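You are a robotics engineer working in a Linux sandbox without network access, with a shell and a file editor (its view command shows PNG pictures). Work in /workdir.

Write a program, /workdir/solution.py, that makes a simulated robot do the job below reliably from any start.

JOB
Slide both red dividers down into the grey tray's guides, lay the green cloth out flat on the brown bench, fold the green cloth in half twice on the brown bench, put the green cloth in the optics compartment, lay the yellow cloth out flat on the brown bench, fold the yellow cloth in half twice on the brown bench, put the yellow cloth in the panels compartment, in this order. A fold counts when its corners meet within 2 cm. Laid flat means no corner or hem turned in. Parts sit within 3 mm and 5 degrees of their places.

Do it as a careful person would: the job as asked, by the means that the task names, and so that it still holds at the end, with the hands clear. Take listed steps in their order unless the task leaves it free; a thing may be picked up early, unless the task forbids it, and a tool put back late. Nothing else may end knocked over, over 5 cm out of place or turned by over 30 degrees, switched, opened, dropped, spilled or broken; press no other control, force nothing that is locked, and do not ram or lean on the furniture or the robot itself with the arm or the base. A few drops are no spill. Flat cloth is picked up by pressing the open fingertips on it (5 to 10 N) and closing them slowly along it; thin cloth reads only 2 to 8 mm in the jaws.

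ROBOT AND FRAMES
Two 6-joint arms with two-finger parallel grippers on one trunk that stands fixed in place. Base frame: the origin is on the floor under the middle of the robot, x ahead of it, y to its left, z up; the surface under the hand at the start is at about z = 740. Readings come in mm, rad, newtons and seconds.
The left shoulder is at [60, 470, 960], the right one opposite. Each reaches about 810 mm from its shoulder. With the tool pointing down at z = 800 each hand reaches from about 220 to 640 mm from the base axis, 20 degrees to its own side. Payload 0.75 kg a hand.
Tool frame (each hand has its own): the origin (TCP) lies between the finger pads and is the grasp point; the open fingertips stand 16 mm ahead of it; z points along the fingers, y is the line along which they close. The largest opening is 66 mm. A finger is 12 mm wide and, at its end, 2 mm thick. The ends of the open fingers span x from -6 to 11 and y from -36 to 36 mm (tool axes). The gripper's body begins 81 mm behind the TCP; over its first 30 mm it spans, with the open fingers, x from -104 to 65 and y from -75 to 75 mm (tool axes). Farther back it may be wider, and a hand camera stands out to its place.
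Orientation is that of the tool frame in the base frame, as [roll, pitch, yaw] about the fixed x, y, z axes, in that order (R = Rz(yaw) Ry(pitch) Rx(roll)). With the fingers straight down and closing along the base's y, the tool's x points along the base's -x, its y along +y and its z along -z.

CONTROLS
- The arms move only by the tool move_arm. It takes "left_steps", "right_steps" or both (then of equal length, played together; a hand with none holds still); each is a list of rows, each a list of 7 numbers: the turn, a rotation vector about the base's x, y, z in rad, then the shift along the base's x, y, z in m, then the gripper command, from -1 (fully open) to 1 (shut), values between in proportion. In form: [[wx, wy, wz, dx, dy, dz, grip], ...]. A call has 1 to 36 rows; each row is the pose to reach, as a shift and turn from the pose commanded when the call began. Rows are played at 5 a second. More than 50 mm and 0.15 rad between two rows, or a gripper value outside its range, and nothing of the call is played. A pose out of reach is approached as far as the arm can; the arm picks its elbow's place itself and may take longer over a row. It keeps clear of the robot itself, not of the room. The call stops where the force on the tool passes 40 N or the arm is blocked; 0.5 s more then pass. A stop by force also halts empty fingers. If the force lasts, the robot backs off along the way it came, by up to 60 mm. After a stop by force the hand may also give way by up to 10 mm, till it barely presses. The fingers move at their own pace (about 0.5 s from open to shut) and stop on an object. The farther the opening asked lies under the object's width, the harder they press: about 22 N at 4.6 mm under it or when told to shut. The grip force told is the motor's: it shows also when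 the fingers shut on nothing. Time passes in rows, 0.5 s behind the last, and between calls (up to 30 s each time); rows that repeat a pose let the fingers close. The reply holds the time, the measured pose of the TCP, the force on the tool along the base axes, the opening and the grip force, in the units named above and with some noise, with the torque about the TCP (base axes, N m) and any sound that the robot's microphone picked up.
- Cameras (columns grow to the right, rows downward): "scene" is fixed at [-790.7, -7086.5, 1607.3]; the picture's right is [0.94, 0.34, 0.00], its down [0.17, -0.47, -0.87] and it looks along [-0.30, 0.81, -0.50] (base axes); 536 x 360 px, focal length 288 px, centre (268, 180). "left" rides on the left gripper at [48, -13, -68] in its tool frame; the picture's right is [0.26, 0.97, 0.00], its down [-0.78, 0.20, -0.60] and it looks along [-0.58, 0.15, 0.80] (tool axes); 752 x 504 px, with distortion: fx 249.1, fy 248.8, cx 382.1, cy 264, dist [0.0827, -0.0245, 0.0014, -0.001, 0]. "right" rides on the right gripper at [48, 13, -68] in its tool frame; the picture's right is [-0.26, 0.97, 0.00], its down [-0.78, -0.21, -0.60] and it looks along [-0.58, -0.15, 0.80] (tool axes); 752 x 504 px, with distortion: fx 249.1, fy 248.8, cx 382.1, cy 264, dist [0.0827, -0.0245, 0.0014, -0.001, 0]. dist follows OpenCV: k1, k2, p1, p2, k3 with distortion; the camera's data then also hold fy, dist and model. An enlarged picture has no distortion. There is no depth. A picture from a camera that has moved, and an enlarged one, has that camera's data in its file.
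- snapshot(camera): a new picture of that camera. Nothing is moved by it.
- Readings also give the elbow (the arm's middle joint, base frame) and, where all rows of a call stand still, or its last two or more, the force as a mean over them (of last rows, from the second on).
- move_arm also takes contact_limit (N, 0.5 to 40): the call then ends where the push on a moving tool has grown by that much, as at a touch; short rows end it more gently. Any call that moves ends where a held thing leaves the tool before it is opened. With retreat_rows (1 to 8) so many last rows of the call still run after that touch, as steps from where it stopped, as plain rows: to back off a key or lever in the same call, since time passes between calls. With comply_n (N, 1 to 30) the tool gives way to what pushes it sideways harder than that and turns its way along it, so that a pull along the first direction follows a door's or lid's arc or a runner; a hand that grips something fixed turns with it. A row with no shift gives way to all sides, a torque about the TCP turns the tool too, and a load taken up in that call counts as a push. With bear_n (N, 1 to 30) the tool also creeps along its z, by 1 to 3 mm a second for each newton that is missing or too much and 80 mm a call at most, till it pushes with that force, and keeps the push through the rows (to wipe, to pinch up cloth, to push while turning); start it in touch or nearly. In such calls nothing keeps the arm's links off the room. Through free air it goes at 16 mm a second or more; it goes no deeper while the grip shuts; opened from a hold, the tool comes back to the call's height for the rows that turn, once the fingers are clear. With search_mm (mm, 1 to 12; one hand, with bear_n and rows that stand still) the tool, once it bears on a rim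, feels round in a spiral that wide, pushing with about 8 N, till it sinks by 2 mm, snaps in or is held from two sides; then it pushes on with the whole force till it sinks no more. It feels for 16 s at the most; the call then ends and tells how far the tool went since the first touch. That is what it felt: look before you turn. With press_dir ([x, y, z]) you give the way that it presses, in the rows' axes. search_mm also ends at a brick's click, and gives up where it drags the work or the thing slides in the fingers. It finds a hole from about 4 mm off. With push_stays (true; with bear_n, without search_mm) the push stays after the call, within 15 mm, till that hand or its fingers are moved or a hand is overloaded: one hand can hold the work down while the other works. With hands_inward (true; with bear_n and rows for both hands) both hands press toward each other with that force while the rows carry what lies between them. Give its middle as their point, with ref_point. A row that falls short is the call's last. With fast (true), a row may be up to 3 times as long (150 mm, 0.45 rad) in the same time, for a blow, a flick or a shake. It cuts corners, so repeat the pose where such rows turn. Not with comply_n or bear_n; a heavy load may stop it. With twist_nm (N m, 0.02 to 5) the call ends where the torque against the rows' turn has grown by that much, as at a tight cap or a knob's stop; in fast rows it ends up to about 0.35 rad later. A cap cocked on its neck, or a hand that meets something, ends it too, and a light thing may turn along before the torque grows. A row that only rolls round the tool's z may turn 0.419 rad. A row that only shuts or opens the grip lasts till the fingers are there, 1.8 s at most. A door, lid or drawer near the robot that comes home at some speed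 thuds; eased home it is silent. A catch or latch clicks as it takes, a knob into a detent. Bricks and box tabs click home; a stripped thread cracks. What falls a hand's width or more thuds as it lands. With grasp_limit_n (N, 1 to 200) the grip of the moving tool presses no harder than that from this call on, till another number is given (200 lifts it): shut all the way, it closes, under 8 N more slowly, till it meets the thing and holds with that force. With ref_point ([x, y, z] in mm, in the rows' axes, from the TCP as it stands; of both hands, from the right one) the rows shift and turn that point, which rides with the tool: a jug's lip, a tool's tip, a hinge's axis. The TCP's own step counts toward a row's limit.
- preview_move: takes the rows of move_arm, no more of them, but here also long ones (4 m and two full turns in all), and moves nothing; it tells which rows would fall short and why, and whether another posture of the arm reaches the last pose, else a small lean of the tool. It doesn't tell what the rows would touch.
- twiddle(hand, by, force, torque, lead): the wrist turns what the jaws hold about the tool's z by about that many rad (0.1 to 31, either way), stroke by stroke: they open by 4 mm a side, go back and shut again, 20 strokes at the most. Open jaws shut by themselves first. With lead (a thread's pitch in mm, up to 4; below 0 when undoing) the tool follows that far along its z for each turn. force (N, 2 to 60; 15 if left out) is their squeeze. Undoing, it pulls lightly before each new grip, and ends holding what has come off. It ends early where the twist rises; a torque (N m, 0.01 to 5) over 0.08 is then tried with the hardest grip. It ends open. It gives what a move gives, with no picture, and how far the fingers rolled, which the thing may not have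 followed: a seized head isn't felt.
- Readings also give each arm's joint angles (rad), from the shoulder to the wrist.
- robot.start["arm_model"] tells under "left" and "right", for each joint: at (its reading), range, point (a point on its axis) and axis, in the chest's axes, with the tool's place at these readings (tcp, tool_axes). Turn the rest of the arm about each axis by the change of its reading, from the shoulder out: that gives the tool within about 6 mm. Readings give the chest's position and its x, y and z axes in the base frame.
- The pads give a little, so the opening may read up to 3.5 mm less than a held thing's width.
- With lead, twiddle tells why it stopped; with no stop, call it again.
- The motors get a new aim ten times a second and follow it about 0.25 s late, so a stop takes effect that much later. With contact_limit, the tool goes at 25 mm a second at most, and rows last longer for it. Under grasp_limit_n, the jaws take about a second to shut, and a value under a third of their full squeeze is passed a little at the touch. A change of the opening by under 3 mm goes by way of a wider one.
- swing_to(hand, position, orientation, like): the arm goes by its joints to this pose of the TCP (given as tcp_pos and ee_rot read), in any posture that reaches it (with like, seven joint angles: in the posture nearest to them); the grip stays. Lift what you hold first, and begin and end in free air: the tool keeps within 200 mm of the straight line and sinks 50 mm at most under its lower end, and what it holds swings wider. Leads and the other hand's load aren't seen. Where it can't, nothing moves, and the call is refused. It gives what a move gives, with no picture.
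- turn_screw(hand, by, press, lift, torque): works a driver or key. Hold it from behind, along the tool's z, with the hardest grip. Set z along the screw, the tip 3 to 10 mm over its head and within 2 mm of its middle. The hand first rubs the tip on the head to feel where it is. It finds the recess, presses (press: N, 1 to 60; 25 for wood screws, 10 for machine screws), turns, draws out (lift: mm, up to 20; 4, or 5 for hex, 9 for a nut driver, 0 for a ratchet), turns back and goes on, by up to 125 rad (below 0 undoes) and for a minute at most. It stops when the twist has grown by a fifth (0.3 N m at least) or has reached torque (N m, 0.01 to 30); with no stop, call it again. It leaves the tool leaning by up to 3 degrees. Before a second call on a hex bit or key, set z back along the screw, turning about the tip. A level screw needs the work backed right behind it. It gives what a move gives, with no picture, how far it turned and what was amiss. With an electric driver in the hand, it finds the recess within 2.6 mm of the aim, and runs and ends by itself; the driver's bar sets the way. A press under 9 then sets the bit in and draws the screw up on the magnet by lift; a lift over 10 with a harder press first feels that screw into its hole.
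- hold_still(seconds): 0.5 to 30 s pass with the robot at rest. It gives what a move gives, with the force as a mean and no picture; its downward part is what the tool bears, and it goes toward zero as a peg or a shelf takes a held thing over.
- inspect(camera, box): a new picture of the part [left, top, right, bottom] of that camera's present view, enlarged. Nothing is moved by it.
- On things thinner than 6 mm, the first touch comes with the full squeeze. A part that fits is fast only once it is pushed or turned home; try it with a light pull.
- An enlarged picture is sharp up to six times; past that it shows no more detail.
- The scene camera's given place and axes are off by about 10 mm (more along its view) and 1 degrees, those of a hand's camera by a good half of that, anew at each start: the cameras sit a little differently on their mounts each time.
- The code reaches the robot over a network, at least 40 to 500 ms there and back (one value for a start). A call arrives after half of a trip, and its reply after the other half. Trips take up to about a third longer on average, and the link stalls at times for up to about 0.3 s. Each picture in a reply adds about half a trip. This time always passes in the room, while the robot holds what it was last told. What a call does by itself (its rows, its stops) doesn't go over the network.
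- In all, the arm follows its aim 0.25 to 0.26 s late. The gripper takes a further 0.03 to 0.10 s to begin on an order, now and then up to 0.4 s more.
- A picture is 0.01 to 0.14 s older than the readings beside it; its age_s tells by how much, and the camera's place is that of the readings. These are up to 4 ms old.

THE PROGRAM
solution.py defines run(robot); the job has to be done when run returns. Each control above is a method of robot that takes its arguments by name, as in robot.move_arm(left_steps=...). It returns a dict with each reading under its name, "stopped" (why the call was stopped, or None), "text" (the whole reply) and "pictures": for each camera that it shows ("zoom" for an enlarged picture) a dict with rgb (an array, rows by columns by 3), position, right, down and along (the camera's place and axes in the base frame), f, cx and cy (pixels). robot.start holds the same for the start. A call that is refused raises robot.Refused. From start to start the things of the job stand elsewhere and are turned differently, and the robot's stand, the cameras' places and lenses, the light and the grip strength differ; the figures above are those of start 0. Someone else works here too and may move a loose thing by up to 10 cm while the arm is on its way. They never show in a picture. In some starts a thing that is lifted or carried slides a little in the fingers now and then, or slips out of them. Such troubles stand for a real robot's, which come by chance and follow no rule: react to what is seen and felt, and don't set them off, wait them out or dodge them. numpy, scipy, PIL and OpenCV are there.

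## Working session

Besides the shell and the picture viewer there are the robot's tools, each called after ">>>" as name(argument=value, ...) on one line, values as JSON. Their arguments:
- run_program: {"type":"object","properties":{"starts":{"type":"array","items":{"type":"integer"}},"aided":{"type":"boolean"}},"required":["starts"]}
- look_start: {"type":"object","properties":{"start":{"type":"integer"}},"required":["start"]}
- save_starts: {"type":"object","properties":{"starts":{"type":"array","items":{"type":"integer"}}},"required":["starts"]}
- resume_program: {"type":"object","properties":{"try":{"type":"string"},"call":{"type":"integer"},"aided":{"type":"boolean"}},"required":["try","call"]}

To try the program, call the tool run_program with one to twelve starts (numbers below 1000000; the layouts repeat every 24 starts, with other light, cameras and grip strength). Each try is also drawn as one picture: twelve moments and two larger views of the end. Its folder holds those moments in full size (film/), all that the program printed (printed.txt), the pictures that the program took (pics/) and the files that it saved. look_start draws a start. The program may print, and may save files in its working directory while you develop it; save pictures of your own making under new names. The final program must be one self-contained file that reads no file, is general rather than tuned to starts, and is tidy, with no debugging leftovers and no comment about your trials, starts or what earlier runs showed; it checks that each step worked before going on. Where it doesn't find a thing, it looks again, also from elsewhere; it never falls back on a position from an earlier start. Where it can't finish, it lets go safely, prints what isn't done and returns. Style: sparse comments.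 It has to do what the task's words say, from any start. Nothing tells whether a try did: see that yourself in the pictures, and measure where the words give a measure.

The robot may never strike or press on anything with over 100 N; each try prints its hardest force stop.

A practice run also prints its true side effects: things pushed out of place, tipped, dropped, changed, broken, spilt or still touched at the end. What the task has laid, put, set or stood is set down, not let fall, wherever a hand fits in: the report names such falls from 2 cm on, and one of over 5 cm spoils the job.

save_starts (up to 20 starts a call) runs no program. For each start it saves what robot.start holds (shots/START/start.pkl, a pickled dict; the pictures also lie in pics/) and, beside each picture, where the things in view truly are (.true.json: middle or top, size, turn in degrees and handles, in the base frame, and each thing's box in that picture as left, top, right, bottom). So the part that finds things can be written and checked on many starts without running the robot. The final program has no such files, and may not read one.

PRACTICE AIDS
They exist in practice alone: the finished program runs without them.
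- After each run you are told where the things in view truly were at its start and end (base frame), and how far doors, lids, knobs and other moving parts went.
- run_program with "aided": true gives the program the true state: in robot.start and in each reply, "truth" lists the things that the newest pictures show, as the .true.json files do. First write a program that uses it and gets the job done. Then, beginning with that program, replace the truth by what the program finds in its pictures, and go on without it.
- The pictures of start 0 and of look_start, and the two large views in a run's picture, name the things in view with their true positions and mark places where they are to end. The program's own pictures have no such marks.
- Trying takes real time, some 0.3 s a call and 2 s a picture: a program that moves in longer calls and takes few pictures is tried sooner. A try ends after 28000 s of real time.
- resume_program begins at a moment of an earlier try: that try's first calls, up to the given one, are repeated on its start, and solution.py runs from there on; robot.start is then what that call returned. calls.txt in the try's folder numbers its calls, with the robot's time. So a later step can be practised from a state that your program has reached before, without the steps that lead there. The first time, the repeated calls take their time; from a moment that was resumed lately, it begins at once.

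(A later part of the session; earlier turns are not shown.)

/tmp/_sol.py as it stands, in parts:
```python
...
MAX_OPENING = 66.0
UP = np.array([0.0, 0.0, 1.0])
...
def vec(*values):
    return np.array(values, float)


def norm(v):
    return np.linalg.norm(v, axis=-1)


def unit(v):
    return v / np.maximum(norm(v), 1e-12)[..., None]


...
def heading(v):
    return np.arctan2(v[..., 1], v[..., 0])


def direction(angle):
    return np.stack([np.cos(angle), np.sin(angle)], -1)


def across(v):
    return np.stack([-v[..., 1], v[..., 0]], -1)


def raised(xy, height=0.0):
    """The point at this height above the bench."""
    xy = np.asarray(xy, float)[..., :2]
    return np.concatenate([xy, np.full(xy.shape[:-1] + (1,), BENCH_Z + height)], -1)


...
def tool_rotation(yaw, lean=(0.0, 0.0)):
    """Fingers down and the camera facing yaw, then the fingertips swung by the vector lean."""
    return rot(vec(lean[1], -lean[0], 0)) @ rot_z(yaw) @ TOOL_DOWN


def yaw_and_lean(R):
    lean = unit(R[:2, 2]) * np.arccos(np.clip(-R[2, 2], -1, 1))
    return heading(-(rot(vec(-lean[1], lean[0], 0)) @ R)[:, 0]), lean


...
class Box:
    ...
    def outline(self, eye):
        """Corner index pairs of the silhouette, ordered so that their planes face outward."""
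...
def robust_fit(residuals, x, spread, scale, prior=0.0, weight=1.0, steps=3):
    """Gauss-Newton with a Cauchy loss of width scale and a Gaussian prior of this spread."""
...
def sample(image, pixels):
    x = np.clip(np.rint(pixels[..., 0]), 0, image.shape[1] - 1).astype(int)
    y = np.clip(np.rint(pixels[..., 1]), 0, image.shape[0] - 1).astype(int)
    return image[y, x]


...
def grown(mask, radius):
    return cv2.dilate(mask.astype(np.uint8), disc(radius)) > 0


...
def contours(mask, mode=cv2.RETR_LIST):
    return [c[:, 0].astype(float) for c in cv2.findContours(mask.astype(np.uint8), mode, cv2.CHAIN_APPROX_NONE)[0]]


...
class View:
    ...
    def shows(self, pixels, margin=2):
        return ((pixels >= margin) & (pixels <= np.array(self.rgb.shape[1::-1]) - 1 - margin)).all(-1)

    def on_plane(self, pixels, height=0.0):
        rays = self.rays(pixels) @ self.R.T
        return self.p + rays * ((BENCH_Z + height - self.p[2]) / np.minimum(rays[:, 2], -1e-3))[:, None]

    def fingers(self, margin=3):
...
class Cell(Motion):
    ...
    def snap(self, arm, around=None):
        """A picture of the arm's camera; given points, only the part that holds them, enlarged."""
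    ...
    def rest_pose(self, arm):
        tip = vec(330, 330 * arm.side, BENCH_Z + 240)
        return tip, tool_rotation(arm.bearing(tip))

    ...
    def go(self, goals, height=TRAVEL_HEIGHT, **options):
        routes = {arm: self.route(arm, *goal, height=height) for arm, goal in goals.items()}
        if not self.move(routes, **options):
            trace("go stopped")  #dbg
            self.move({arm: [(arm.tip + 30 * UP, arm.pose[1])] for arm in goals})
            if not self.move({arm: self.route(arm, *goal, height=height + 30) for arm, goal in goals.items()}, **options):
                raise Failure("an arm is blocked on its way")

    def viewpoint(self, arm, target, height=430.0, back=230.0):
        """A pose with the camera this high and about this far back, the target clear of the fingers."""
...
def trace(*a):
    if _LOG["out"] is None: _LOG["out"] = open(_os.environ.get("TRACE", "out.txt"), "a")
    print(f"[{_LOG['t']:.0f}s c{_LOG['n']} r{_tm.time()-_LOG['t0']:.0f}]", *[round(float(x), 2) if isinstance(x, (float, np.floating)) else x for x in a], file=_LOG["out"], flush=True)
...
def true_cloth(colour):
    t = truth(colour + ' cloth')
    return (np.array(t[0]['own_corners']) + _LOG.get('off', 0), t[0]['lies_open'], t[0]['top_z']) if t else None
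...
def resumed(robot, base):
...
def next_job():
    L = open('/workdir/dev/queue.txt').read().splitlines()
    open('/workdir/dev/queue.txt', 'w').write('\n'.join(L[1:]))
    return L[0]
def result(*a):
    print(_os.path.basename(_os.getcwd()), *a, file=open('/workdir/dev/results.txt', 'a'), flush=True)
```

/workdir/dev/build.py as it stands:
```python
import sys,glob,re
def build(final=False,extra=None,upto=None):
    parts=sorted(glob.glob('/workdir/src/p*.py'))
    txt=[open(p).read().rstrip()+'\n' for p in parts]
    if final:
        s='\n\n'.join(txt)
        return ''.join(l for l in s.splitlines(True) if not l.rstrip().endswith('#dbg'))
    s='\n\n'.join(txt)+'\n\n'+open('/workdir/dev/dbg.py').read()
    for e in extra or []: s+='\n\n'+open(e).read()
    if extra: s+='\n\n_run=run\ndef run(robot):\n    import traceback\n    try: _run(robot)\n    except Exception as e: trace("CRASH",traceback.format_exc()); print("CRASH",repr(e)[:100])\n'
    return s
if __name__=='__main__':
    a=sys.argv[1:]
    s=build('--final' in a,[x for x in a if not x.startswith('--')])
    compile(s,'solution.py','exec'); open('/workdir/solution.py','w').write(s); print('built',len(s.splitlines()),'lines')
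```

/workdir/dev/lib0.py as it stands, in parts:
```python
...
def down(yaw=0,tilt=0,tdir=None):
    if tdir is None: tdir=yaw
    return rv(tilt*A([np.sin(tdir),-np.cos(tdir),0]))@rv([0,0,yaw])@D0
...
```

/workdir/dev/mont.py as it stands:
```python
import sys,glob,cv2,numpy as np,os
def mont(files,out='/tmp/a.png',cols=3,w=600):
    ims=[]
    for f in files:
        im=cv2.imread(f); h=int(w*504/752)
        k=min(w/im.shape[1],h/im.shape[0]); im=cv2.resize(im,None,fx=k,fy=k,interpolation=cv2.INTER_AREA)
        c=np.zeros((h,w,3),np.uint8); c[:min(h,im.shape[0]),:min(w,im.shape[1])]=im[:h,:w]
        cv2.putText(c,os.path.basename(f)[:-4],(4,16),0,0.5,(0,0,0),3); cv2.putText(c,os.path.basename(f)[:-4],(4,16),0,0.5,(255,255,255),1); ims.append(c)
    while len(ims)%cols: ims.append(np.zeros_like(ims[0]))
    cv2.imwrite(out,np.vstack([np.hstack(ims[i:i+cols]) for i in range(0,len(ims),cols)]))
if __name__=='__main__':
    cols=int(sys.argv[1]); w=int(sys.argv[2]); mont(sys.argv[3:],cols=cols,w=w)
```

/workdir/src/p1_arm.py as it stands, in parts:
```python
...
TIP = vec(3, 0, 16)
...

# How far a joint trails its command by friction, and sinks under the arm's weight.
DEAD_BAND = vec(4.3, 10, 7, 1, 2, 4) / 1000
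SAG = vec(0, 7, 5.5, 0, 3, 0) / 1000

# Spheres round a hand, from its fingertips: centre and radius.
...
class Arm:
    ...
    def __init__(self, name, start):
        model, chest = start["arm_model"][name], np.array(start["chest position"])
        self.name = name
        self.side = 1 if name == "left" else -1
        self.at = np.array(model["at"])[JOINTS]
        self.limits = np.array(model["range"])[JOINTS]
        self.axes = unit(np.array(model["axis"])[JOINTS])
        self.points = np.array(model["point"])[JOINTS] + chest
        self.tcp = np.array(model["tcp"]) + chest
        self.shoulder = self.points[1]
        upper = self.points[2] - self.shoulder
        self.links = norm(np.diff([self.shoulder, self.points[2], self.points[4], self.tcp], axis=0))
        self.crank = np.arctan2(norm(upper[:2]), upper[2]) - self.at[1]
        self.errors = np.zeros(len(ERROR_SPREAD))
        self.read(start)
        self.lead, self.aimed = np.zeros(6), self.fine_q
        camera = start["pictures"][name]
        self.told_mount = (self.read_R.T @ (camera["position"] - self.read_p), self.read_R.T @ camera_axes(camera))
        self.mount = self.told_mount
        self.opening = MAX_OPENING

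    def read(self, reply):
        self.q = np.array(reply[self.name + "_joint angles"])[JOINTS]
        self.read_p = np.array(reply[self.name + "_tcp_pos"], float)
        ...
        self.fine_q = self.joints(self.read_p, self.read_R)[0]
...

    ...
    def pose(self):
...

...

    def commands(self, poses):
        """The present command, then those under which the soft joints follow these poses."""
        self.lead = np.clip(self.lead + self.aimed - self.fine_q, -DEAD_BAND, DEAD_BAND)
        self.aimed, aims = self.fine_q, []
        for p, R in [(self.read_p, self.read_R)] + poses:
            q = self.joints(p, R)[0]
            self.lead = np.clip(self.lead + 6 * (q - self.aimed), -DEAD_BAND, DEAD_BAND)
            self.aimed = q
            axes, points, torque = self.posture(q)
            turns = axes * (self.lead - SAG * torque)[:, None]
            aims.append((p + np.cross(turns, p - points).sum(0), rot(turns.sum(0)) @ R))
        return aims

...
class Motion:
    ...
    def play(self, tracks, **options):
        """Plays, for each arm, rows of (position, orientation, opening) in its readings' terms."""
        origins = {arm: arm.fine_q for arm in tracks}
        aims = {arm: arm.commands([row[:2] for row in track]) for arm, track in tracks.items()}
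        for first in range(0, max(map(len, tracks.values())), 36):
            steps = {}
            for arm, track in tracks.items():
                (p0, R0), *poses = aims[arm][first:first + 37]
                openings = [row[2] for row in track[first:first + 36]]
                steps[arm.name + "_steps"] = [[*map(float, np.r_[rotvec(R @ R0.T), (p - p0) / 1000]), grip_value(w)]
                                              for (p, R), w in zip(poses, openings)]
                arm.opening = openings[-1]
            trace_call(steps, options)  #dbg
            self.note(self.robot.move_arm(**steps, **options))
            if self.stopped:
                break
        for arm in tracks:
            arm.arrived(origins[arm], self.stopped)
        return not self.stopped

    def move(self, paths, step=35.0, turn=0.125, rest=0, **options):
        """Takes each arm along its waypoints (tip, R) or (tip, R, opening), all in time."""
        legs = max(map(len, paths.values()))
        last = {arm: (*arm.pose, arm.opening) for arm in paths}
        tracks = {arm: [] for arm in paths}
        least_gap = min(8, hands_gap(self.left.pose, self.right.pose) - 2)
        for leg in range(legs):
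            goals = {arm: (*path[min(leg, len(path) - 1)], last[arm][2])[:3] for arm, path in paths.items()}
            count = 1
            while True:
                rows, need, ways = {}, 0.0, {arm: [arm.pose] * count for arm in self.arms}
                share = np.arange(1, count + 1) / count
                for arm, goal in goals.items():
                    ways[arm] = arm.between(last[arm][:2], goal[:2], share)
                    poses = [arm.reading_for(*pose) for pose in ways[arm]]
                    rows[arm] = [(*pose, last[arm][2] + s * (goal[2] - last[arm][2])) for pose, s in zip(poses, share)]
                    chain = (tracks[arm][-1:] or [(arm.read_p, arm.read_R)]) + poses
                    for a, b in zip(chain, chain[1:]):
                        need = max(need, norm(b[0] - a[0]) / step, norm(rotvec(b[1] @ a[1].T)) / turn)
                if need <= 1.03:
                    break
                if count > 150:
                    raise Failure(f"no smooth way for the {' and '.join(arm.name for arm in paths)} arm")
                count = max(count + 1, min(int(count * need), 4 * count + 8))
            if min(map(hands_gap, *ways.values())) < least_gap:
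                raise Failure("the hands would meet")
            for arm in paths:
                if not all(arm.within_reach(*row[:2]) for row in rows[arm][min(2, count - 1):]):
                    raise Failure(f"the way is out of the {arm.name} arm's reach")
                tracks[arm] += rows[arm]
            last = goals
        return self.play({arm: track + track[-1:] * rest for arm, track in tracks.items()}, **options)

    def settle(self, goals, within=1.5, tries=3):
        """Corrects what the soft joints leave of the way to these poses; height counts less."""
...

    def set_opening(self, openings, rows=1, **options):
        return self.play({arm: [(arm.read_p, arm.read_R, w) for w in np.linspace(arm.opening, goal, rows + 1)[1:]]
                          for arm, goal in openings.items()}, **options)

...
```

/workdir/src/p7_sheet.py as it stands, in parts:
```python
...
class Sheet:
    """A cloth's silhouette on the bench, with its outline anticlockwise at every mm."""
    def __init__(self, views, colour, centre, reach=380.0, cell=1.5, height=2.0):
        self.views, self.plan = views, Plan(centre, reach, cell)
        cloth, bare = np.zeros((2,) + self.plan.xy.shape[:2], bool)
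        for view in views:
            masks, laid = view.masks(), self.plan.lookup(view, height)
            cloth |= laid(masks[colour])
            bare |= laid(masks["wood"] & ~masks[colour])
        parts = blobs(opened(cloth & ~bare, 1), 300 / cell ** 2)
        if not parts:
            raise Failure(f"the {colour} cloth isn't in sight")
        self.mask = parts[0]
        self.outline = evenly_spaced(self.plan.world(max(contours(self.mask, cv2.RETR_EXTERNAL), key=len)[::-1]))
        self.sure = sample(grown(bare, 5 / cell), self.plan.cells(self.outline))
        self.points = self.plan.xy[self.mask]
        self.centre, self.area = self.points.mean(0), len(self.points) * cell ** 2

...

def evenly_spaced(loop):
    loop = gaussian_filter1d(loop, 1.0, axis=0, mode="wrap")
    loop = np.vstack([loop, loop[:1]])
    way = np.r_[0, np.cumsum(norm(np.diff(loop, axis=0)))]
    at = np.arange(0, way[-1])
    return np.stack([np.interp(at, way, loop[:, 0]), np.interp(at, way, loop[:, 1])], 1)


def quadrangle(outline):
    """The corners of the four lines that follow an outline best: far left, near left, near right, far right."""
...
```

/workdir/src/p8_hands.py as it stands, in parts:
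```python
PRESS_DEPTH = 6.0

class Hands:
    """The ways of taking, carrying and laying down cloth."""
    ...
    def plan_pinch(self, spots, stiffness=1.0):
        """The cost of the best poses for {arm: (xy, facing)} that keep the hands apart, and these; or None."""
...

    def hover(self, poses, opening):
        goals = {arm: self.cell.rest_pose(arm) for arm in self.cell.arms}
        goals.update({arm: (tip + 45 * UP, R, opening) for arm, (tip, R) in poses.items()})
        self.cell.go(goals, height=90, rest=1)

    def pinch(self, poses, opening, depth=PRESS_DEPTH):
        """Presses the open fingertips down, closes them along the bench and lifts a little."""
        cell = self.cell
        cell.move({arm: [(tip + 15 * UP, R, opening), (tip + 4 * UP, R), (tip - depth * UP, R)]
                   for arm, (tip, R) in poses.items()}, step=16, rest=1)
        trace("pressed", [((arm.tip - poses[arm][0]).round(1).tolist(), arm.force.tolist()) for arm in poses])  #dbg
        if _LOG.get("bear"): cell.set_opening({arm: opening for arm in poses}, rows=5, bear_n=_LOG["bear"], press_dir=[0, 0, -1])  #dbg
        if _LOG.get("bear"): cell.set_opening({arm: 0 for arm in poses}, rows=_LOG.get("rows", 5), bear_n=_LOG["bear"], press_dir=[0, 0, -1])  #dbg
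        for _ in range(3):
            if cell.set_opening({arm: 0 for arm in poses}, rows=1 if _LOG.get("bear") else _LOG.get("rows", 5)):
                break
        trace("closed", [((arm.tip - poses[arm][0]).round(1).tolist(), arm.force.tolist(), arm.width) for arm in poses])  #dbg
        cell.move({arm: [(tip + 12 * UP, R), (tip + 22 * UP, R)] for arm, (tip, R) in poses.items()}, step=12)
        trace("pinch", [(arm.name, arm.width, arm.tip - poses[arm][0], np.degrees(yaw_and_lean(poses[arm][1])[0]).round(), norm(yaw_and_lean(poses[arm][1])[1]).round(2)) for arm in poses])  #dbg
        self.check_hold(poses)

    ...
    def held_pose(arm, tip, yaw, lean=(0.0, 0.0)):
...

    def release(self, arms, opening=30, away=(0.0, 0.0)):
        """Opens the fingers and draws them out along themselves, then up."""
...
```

View /tmp/a.png

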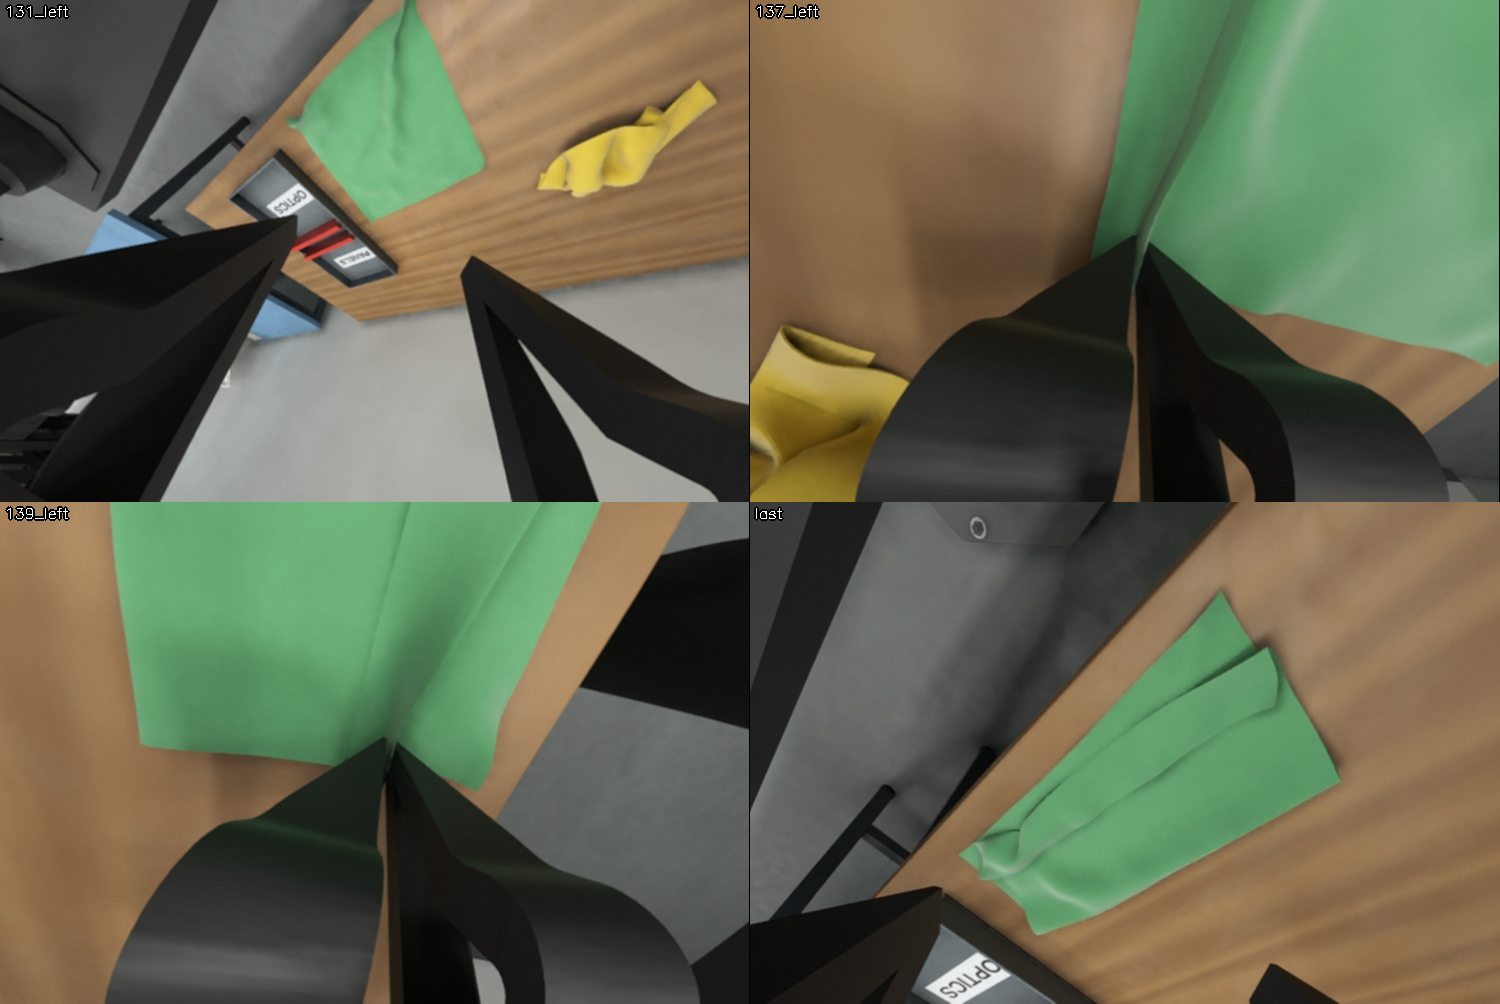

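```bash
cd /workdir; python3 - <<'E'
def sub(f,a,b,n=1):
    s=open(f).read(); assert s.count(a)>=1,(f,a); open(f,'w').write(s.replace(a,b,n))
f='src/p1_arm.py'
sub(f,'''# How far a joint trails its command by friction, and sinks under the arm's weight.
DEAD_BAND = vec(4.3, 10, 7, 1, 2, 4) / 1000
SAG = vec(0, 7, 5.5, 0, 3, 0) / 1000
''','''# How far a joint trails its command by friction, sinks under the arm's weight, and gives to 1 N mm.
DEAD_BAND = vec(4.3, 10, 7, 1, 2, 4) / 1000
SAG = vec(0, 7, 5.5, 0, 3, 0) / 1000
GIVE = 4e-6
''')
sub(f,'''        self.opening = MAX_OPENING

''','''        self.opening, self.push = MAX_OPENING, 0.0

''')
sub(f,'''    def commands(self, poses):
        """The present command, then those under which the soft joints follow these poses."""''','''    def commands(self, rows):
        """The present command, then those under which the soft joints follow these poses and push down."""''')
sub(f,'''        for p, R in [(self.read_p, self.read_R)] + poses:
''','''        for p, R, _, push in [(self.read_p, self.read_R, self.opening, self.push)] + rows:
''')
sub(f,'''            turns = axes * (self.lead - SAG * torque)[:, None]
''','''            levers = np.cross(axes, p + R @ TIP - points)[:, 2]
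            turns = axes * (self.lead - SAG * torque - GIVE * push * levers)[:, None]
''')
sub(f,'''            self.lead, self.aimed = np.zeros(6), self.fine_q

    def ease''','''            self.lead, self.aimed, self.push = np.zeros(6), self.fine_q, 0.0

    def ease''')
sub(f,'''rows of (position, orientation, opening) in''','''rows of (position, orientation, opening, push) in''')
sub(f,'''arm.commands([row[:2] for row in track])''','''arm.commands(track)''')
sub(f,'''                arm.opening = openings[-1]
''','''                arm.opening, arm.push = track[first:first + 36][-1][2:]
''')
sub(f,'''    def move(self, paths, step=35.0, turn=0.125, rest=0, **options):
        """Takes each arm along its waypoints (tip, R) or (tip, R, opening), all in time."""''','''    def move(self, paths, step=35.0, turn=0.125, rest=0, push=0.0, **options):
        """Takes each arm along its waypoints (tip, R) or (tip, R, opening), all in time; rests with a push."""''')
sub(f,'''rows[arm] = [(*pose, last[arm][2] + s * (goal[2] - last[arm][2])) for''','''rows[arm] = [(*pose, last[arm][2] + s * (goal[2] - last[arm][2]), 0.0) for''')
sub(f,'''{arm: track + track[-1:] * rest for arm''','''{arm: track + [(*track[-1][:3], push)] * rest for arm''')
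sub(f,'''[(arm.read_p, arm.read_R, w) for w in np.linspace(arm.opening, goal, rows + 1)[1:]]''','''[(arm.read_p, arm.read_R, w, arm.push) for w in np.linspace(arm.opening, goal, rows + 1)[1:]]''')
f='src/p8_hands.py'
s=open(f).read()
a=s.index('    def hover('); b=s.index('        trace("pinch"')
s=s[:a]+'''    def hover(self, poses, opening):
        goals = {arm: self.cell.rest_pose(arm) for arm in self.cell.arms}
        goals.update({arm: (tip + 40 * UP, R, opening) for arm, (tip, R) in poses.items()})
        self.cell.go(goals, height=90, rest=1)

    def pinch(self, poses, opening, push=PINCH_PUSH):
        """Presses the open fingertips down, closes them along the bench and lifts a little."""
        cell = self.cell
        over = {arm: (tip + 12 * UP, R, opening) for arm, (tip, R) in poses.items()}
        cell.move({arm: [pose] for arm, pose in over.items()}, step=14, rest=1)
        cell.settle(over, within=1.3, tries=2)
        trace("over", [(arm.tip - poses[arm][0]).round(1).tolist() for arm in poses])  #dbg
        for _ in range(3):
            cell.move({arm: [(tip + (1.5 + 5 * norm(R[:2, 2])) * UP, R)] for arm, (tip, R) in poses.items()}, step=5, rest=2, push=push)
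            trace("pressed", [((arm.tip - poses[arm][0]).round(1).tolist(), arm.force.tolist(), np.degrees(arm.pose[1][2, 1] - poses[arm][1][2, 1]).round(1)) for arm in poses])  #dbg
            if cell.set_opening({arm: 0 for arm in poses}, rows=int(opening // 7) + 1):
                break
        trace("closed", [((arm.tip - poses[arm][0]).round(1).tolist(), arm.force.tolist(), np.degrees(arm.pose[1][2, 1] - poses[arm][1][2, 1]).round(1), arm.width) for arm in poses])  #dbg
        cell.move({arm: [(tip + 16 * UP, R)] for arm, (tip, R) in poses.items()}, step=7)
'''+s[b:]
s=s.replace('PRESS_DEPTH = 6.0','PINCH_PUSH = 7.0')
open(f,'w').write(s)
sub('src/p7_sheet.py','''

def evenly_spaced''','''
    def shift_seen(self, view, xy, radius=40.0):
        """How far a close view shows the outline round this point shifted, and how well it fits then."""
        masks = view.masks()
        pixels = np.vstack([np.zeros((0, 2))] + contours(masks[self.colour]))
        keep = sample(grown(masks["wood"] & ~masks[self.colour], 4) & ~view.fingers(5), pixels) & view.shows(pixels, 3)
        points = view.on_plane(pixels[keep], 1.5)[:, :2]
        points = points[norm(points - xy) < radius]
        if len(points) < 20:
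            return np.zeros(2), np.inf
        normals, shift = across(unit(np.roll(self.outline, 3, 0) - np.roll(self.outline, -3, 0))), np.zeros(2)
        for scale in (8, 4, 2, 1.5):
            nearest = norm((points - shift)[:, None] - self.outline).argmin(1)
            shift = robust_fit(lambda x: ((points - x - self.outline[nearest]) * normals[nearest]).sum(1), shift, [4, 4],
                               scale, weight=20 / len(points), steps=2)
        return shift, np.median(norm(points - shift - self.outline[nearest]))


def evenly_spaced''')
sub('src/p7_sheet.py','self.views, self.plan = views,','self.views, self.colour, self.plan = views, colour,')
E
cat > dev/x6.py <<'E'
def ordered(c,colour,arm=None):
    c.snap(arm or c.left); t=true_cloth(colour)
    if t is None: c.snap(c.right); t=true_cloth(colour)
    return t
def I(a): return np.rint(a).astype(int).tolist()
def run(robot):
    job=next_job(); P=dict(base='018_start0',inside=22,aside=12,slant=0,opening=28,push=7,height=8,lean=0,lean0=0,turn=0,over=0,ro=30,away=0,peak=0.8,tilt=0); P.update(eval('dict('+job+')'))
    c=resumed(robot,P['base']); h=Hands(c)
    sh=Sheet([c.snap(a) for a in c.arms],'green',vec(430,20)); q=quadrangle(sh.outline)
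    t=true_cloth('green')[0]; m=q.mean(0); order=np.argsort(heading(t[:,:2]-m)%(2*np.pi)); t=t[order]
    way,along=unit(q[1]+q[2]-q[0]-q[3]),unit(q[3]-q[0])
    def spot(cn,al): return cn+P['aside']*al+P['inside']*way, heading(np.cos(P['slant'])*al+np.sin(P['slant'])*way)
    spots={c.left:spot(q[0],along),c.right:spot(q[3],-along)}
    poses=h.plan_pinch(spots,3)[1]
    for a in c.arms:
        yaw,lean=yaw_and_lean(poses[a][1])
        if P['lean0']: lean=P['lean0']*direction(spots[a][1])
        poses[a]=poses[a][0],tool_rotation(yaw,lean+P['tilt']*way)
    h.hover(poses,P['opening'])
    for a in c.arms:
        s,fit=sh.shift_seen(c.snap(a),poses[a][0][:2]); trace('shift',s,fit); poses[a]=poses[a][0]+np.r_[s,0],poses[a][1]
    try: h.pinch(poses,P['opening'],P['push'])
    except Failure: c.snap(c.left); result(job,'MISS',[a.width for a in c.arms],c.stopped); return
    t1=ordered(c,'green')[0][order]
    paths={}
    for arm,(tip,R) in poses.items():
        half=(m[:2]-tip[:2])@way+P['over']/2; yaw,lean=yaw_and_lean(R); k=P['peak']/0.8
        lean1=lean-way*P['lean']
        if P.get('mirror'): d=direction(spots[arm][1]); lean1=P['mirror']*(d-2*(d@way)*way)
        arc=[(0.25,0.24*half),(0.6,0.55*half*k),(1,0.8*half*k),(1.4,0.55*half*k),(1.75,0.24*half),(2,P['height'])]
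        paths[arm]=[h.held_pose(arm,raised(tip[:2]+way*far*half,hh),yaw+far/2*arm.side*P['turn'],lean+(lean1-lean)*far/2) for far,hh in arc]
    c.move(paths,step=14,rest=1)
    t2=ordered(c,'green')[0][order]; ends=np.array([a.tip for a in c.arms]); w=[a.width for a in c.arms]
    if P.get('sweep'):
        c.move({a:[(a.tip+np.r_[way,0]*P['sweep'],a.pose[1],P['ro'])] for a in c.arms},step=8)
    h.release(c.arms,P['ro'],way*P['away'])
    tgt=raised(m[:2]+way*65); c.go({c.left:(*c.viewpoint(c.left,tgt,300,200),66),c.right:(*c.rest_pose(c.right),66)},rest=1)
    v=c.snap(c.left,raised(tgt[:2]+170*direction(np.arange(8)*np.pi/4))); tt=true_cloth('green'); t3=tt[0][order]
    cv2.imwrite('last.jpg',v.rgb[...,::-1])
    result(job,'| w',w,'pinch shift near',I(t1[1:3,:2]-t[1:3,:2]),'held-hand',I(t2[[0,3]]-ends),'near shift',I(t3[1:3,:2]-t[1:3,:2]),'top-hand',I(t3[[0,3]]-raised(ends)),'top-low',I(t3[[0,3]]-t3[1:3]),tt[1],tt[2]-740)
E
python3 dev/build.py dev/x6.py; cat > dev/queue.txt <<'E'
inside=15,opening=20,aside=10
inside=8,opening=24,aside=10,tilt=0.06
inside=9,aside=9,slant=0.785,opening=34,turn=-1.57,mirror=0.8
E
cat > dev/res.sh <<'E'
#!/bin/bash
cd /workdir; tail -n $1 dev/results.txt; R=$(tail -n $1 dev/results.txt | cut -d' ' -f1)
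if [ -n "$2" ]; then for r in $R; do grep -E "$2" runs/$r/out.txt | sed -e 's/np.float64(\([^)]*\))/\1/g' -e 's/array(//g' -e 's/^\[[^]]*\]//' ; done; fi
F=""; for r in $R; do F="$F $(ls runs/$r/pics/*.png | tail -n 3)"; done; python3 dev/mont.py ${3:-3} ${4:-500} $F
E
chmod +x dev/res.sh
```

```text
built 1942 lines
```

>>> resume_program(try="018_start0", call=102, aided=true)

```text
start 0: the program ran to its end; ended at 203 s after 12 calls; force stops 0; side effects: none; picture: runs/023_start0/film.png
truly, at the start (base frame, mm): divider middle [439.0, 32.0, 762.0], turned -54.0 degrees; divider middle [332.0, -16.0, 762.0], turned 86.0 degrees; green cloth middle [424.0, 390.0, 760.0], its own corners [[414.0, 370.0, 741.0], [377.0, 331.0, 744.0], [416.0, 279.0, 756.0], [491.0, 452.0, 741.0]], 30% lying open; brown bench top [635.0, 50.0, 740.0], turned -90.0 degrees; yellow cloth middle [626.0, 289.0, 758.0], its own corners [[574.0, 374.0, 743.0], [599.0, 297.0, 741.0], [616.0, 204.0, 741.0], [611.0, 346.0, 760.0]], 22% lying open; panels compartment top [639.0, -260.0, 744.0], turned -90.0 degrees; cloth tray middle [527.0, -260.0, 757.0], turned -90.0 degrees
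truly, at the end (base frame, mm): divider middle [506.0, -260.0, 766.0], turned -90.0 degrees; divider middle [548.0, -259.0, 766.0], turned 90.0 degrees; green cloth middle [432.0, 12.0, 742.0], its own corners [[555.0, -126.0, 748.0], [551.0, 126.0, 750.0], [306.0, 151.0, 748.0], [301.0, -106.0, 741.0]], 95% lying open; cloth tray middle [527.0, -260.0, 757.0], turned -90.0 degrees
```

>>> resume_program(try="018_start0", call=102, aided=true)

```text
start 0: the program ran to its end; ended at 206 s after 11 calls; force stops 0; side effects: optics cloth is still touched; picture: runs/024_start0/film.png
truly, at the start (base frame, mm): divider middle [439.0, 32.0, 762.0], turned -54.0 degrees; divider middle [332.0, -16.0, 762.0], turned 86.0 degrees; green cloth middle [424.0, 390.0, 760.0], its own corners [[414.0, 370.0, 741.0], [377.0, 331.0, 744.0], [416.0, 279.0, 756.0], [491.0, 452.0, 741.0]], 30% lying open; brown bench top [635.0, 50.0, 740.0], turned -90.0 degrees; yellow cloth middle [626.0, 289.0, 758.0], its own corners [[574.0, 374.0, 743.0], [599.0, 297.0, 741.0], [616.0, 204.0, 741.0], [611.0, 346.0, 760.0]], 22% lying open; panels compartment top [639.0, -260.0, 744.0], turned -90.0 degrees; cloth tray middle [527.0, -260.0, 757.0], turned -90.0 degrees
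truly, at the end (base frame, mm): divider middle [548.0, -259.0, 766.0], turned 90.0 degrees; green cloth middle [438.0, 15.0, 742.0], its own corners [[568.0, -118.0, 746.0], [554.0, 134.0, 756.0], [310.0, 152.0, 744.0], [304.0, -113.0, 741.0]], 97% lying open; yellow cloth middle [626.0, 289.0, 758.0], its own corners [[574.0, 374.0, 743.0], [599.0, 297.0, 741.0], [616.0, 204.0, 741.0], [611.0, 346.0, 760.0]], 22% lying open; cloth tray middle [527.0, -260.0, 757.0], turned -90.0 degrees
```

>>> resume_program(try="018_start0", call=102, aided=true)

```text
start 0: the program ran to its end; ended at 199 s after 10 calls; force stops 0; side effects: optics cloth is still touched; picture: runs/025_start0/film.png
truly, at the start (base frame, mm): divider middle [439.0, 32.0, 762.0], turned -54.0 degrees; divider middle [332.0, -16.0, 762.0], turned 86.0 degrees; green cloth middle [424.0, 390.0, 760.0], its own corners [[414.0, 370.0, 741.0], [377.0, 331.0, 744.0], [416.0, 279.0, 756.0], [491.0, 452.0, 741.0]], 30% lying open; brown bench top [635.0, 50.0, 740.0], turned -90.0 degrees; yellow cloth middle [626.0, 289.0, 758.0], its own corners [[574.0, 374.0, 743.0], [599.0, 297.0, 741.0], [616.0, 204.0, 741.0], [611.0, 346.0, 760.0]], 22% lying open; panels compartment top [639.0, -260.0, 744.0], turned -90.0 degrees; cloth tray middle [527.0, -260.0, 757.0], turned -90.0 degrees
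truly, at the end (base frame, mm): divider middle [506.0, -260.0, 766.0], turned -90.0 degrees; divider middle [548.0, -259.0, 766.0], turned 90.0 degrees; green cloth middle [430.0, 11.0, 743.0], its own corners [[554.0, -119.0, 757.0], [536.0, 122.0, 752.0], [306.0, 148.0, 748.0], [301.0, -108.0, 741.0]], 89% lying open; brown bench top [635.0, 50.0, 740.0], turned -90.0 degrees; cloth tray middle [527.0, -260.0, 757.0], turned -90.0 degrees
```

```bash
cd /workdir; dev/res.sh 3 "shift|over|pressed|closed|STOP"
```

```text
023_start0 inside=15,opening=20,aside=10 MISS [0.0, 0.0] None
024_start0 inside=8,opening=24,aside=10,tilt=0.06 MISS [1.5, 0.0] None
025_start0 inside=9,aside=9,slant=0.785,opening=34,turn=-1.57,mirror=0.8 MISS [0.7, 1.5] None
 shift [1.01 0.49] 0.49
 shift [0.08 2.25] 0.68
 over [[1.5, -1.3, 11.8], [-2.5, -0.0, 9.4]]
 pressed [([0.8, -0.6, 4.7], [0.1, 0.2, 10.7], -0.0), ([0.4, 1.1, 4.5], [-1.8, -0.4, 5.4], -0.1)]
 closed [([1.6, -0.2, 5.0], [-1.0, 0.1, 9.5], -0.2, 0.0), ([-0.0, 1.1, 4.3], [-2.9, -1.4, 6.4], 0.2, 0.0)]
 shift [ 0.41 -0.78] 1.05
 shift [0.2  2.71] 0.45
 over [[0.1, 0.3, 11.8], [-0.4, -0.6, 12.7]]
 pressed [([1.1, -0.8, 3.9], [-3.3, 2.9, 10.2], -0.1), ([0.1, -0.6, 3.2], [-5.0, -4.9, 11.2], 0.0)]
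 closed [([0.6, -0.8, 3.9], [-1.5, 0.1, 9.8], 0.4, 7.0), ([0.5, 2.5, 3.4], [0.9, -0.3, 11.9], -0.1, 0.0)]
 shift [-0.11 -2.17] 1.44
 shift [ 0.33 -1.53] 0.5
 over [[-0.2, 0.9, 10.1], [0.1, 0.2, 12.6]]
 pressed [([1.3, -0.1, 3.4], [-3.2, 4.3, 9.0], -0.1), ([1.3, -0.9, 4.1], [-3.9, -2.4, 9.3], -0.3)]
 closed [([1.3, -6.5, 3.8], [0.7, -0.6, 10.1], 0.4, 1.1), ([1.7, 2.0, 4.7], [-1.0, 0.7, 6.9], -0.0, 1.5)]
```

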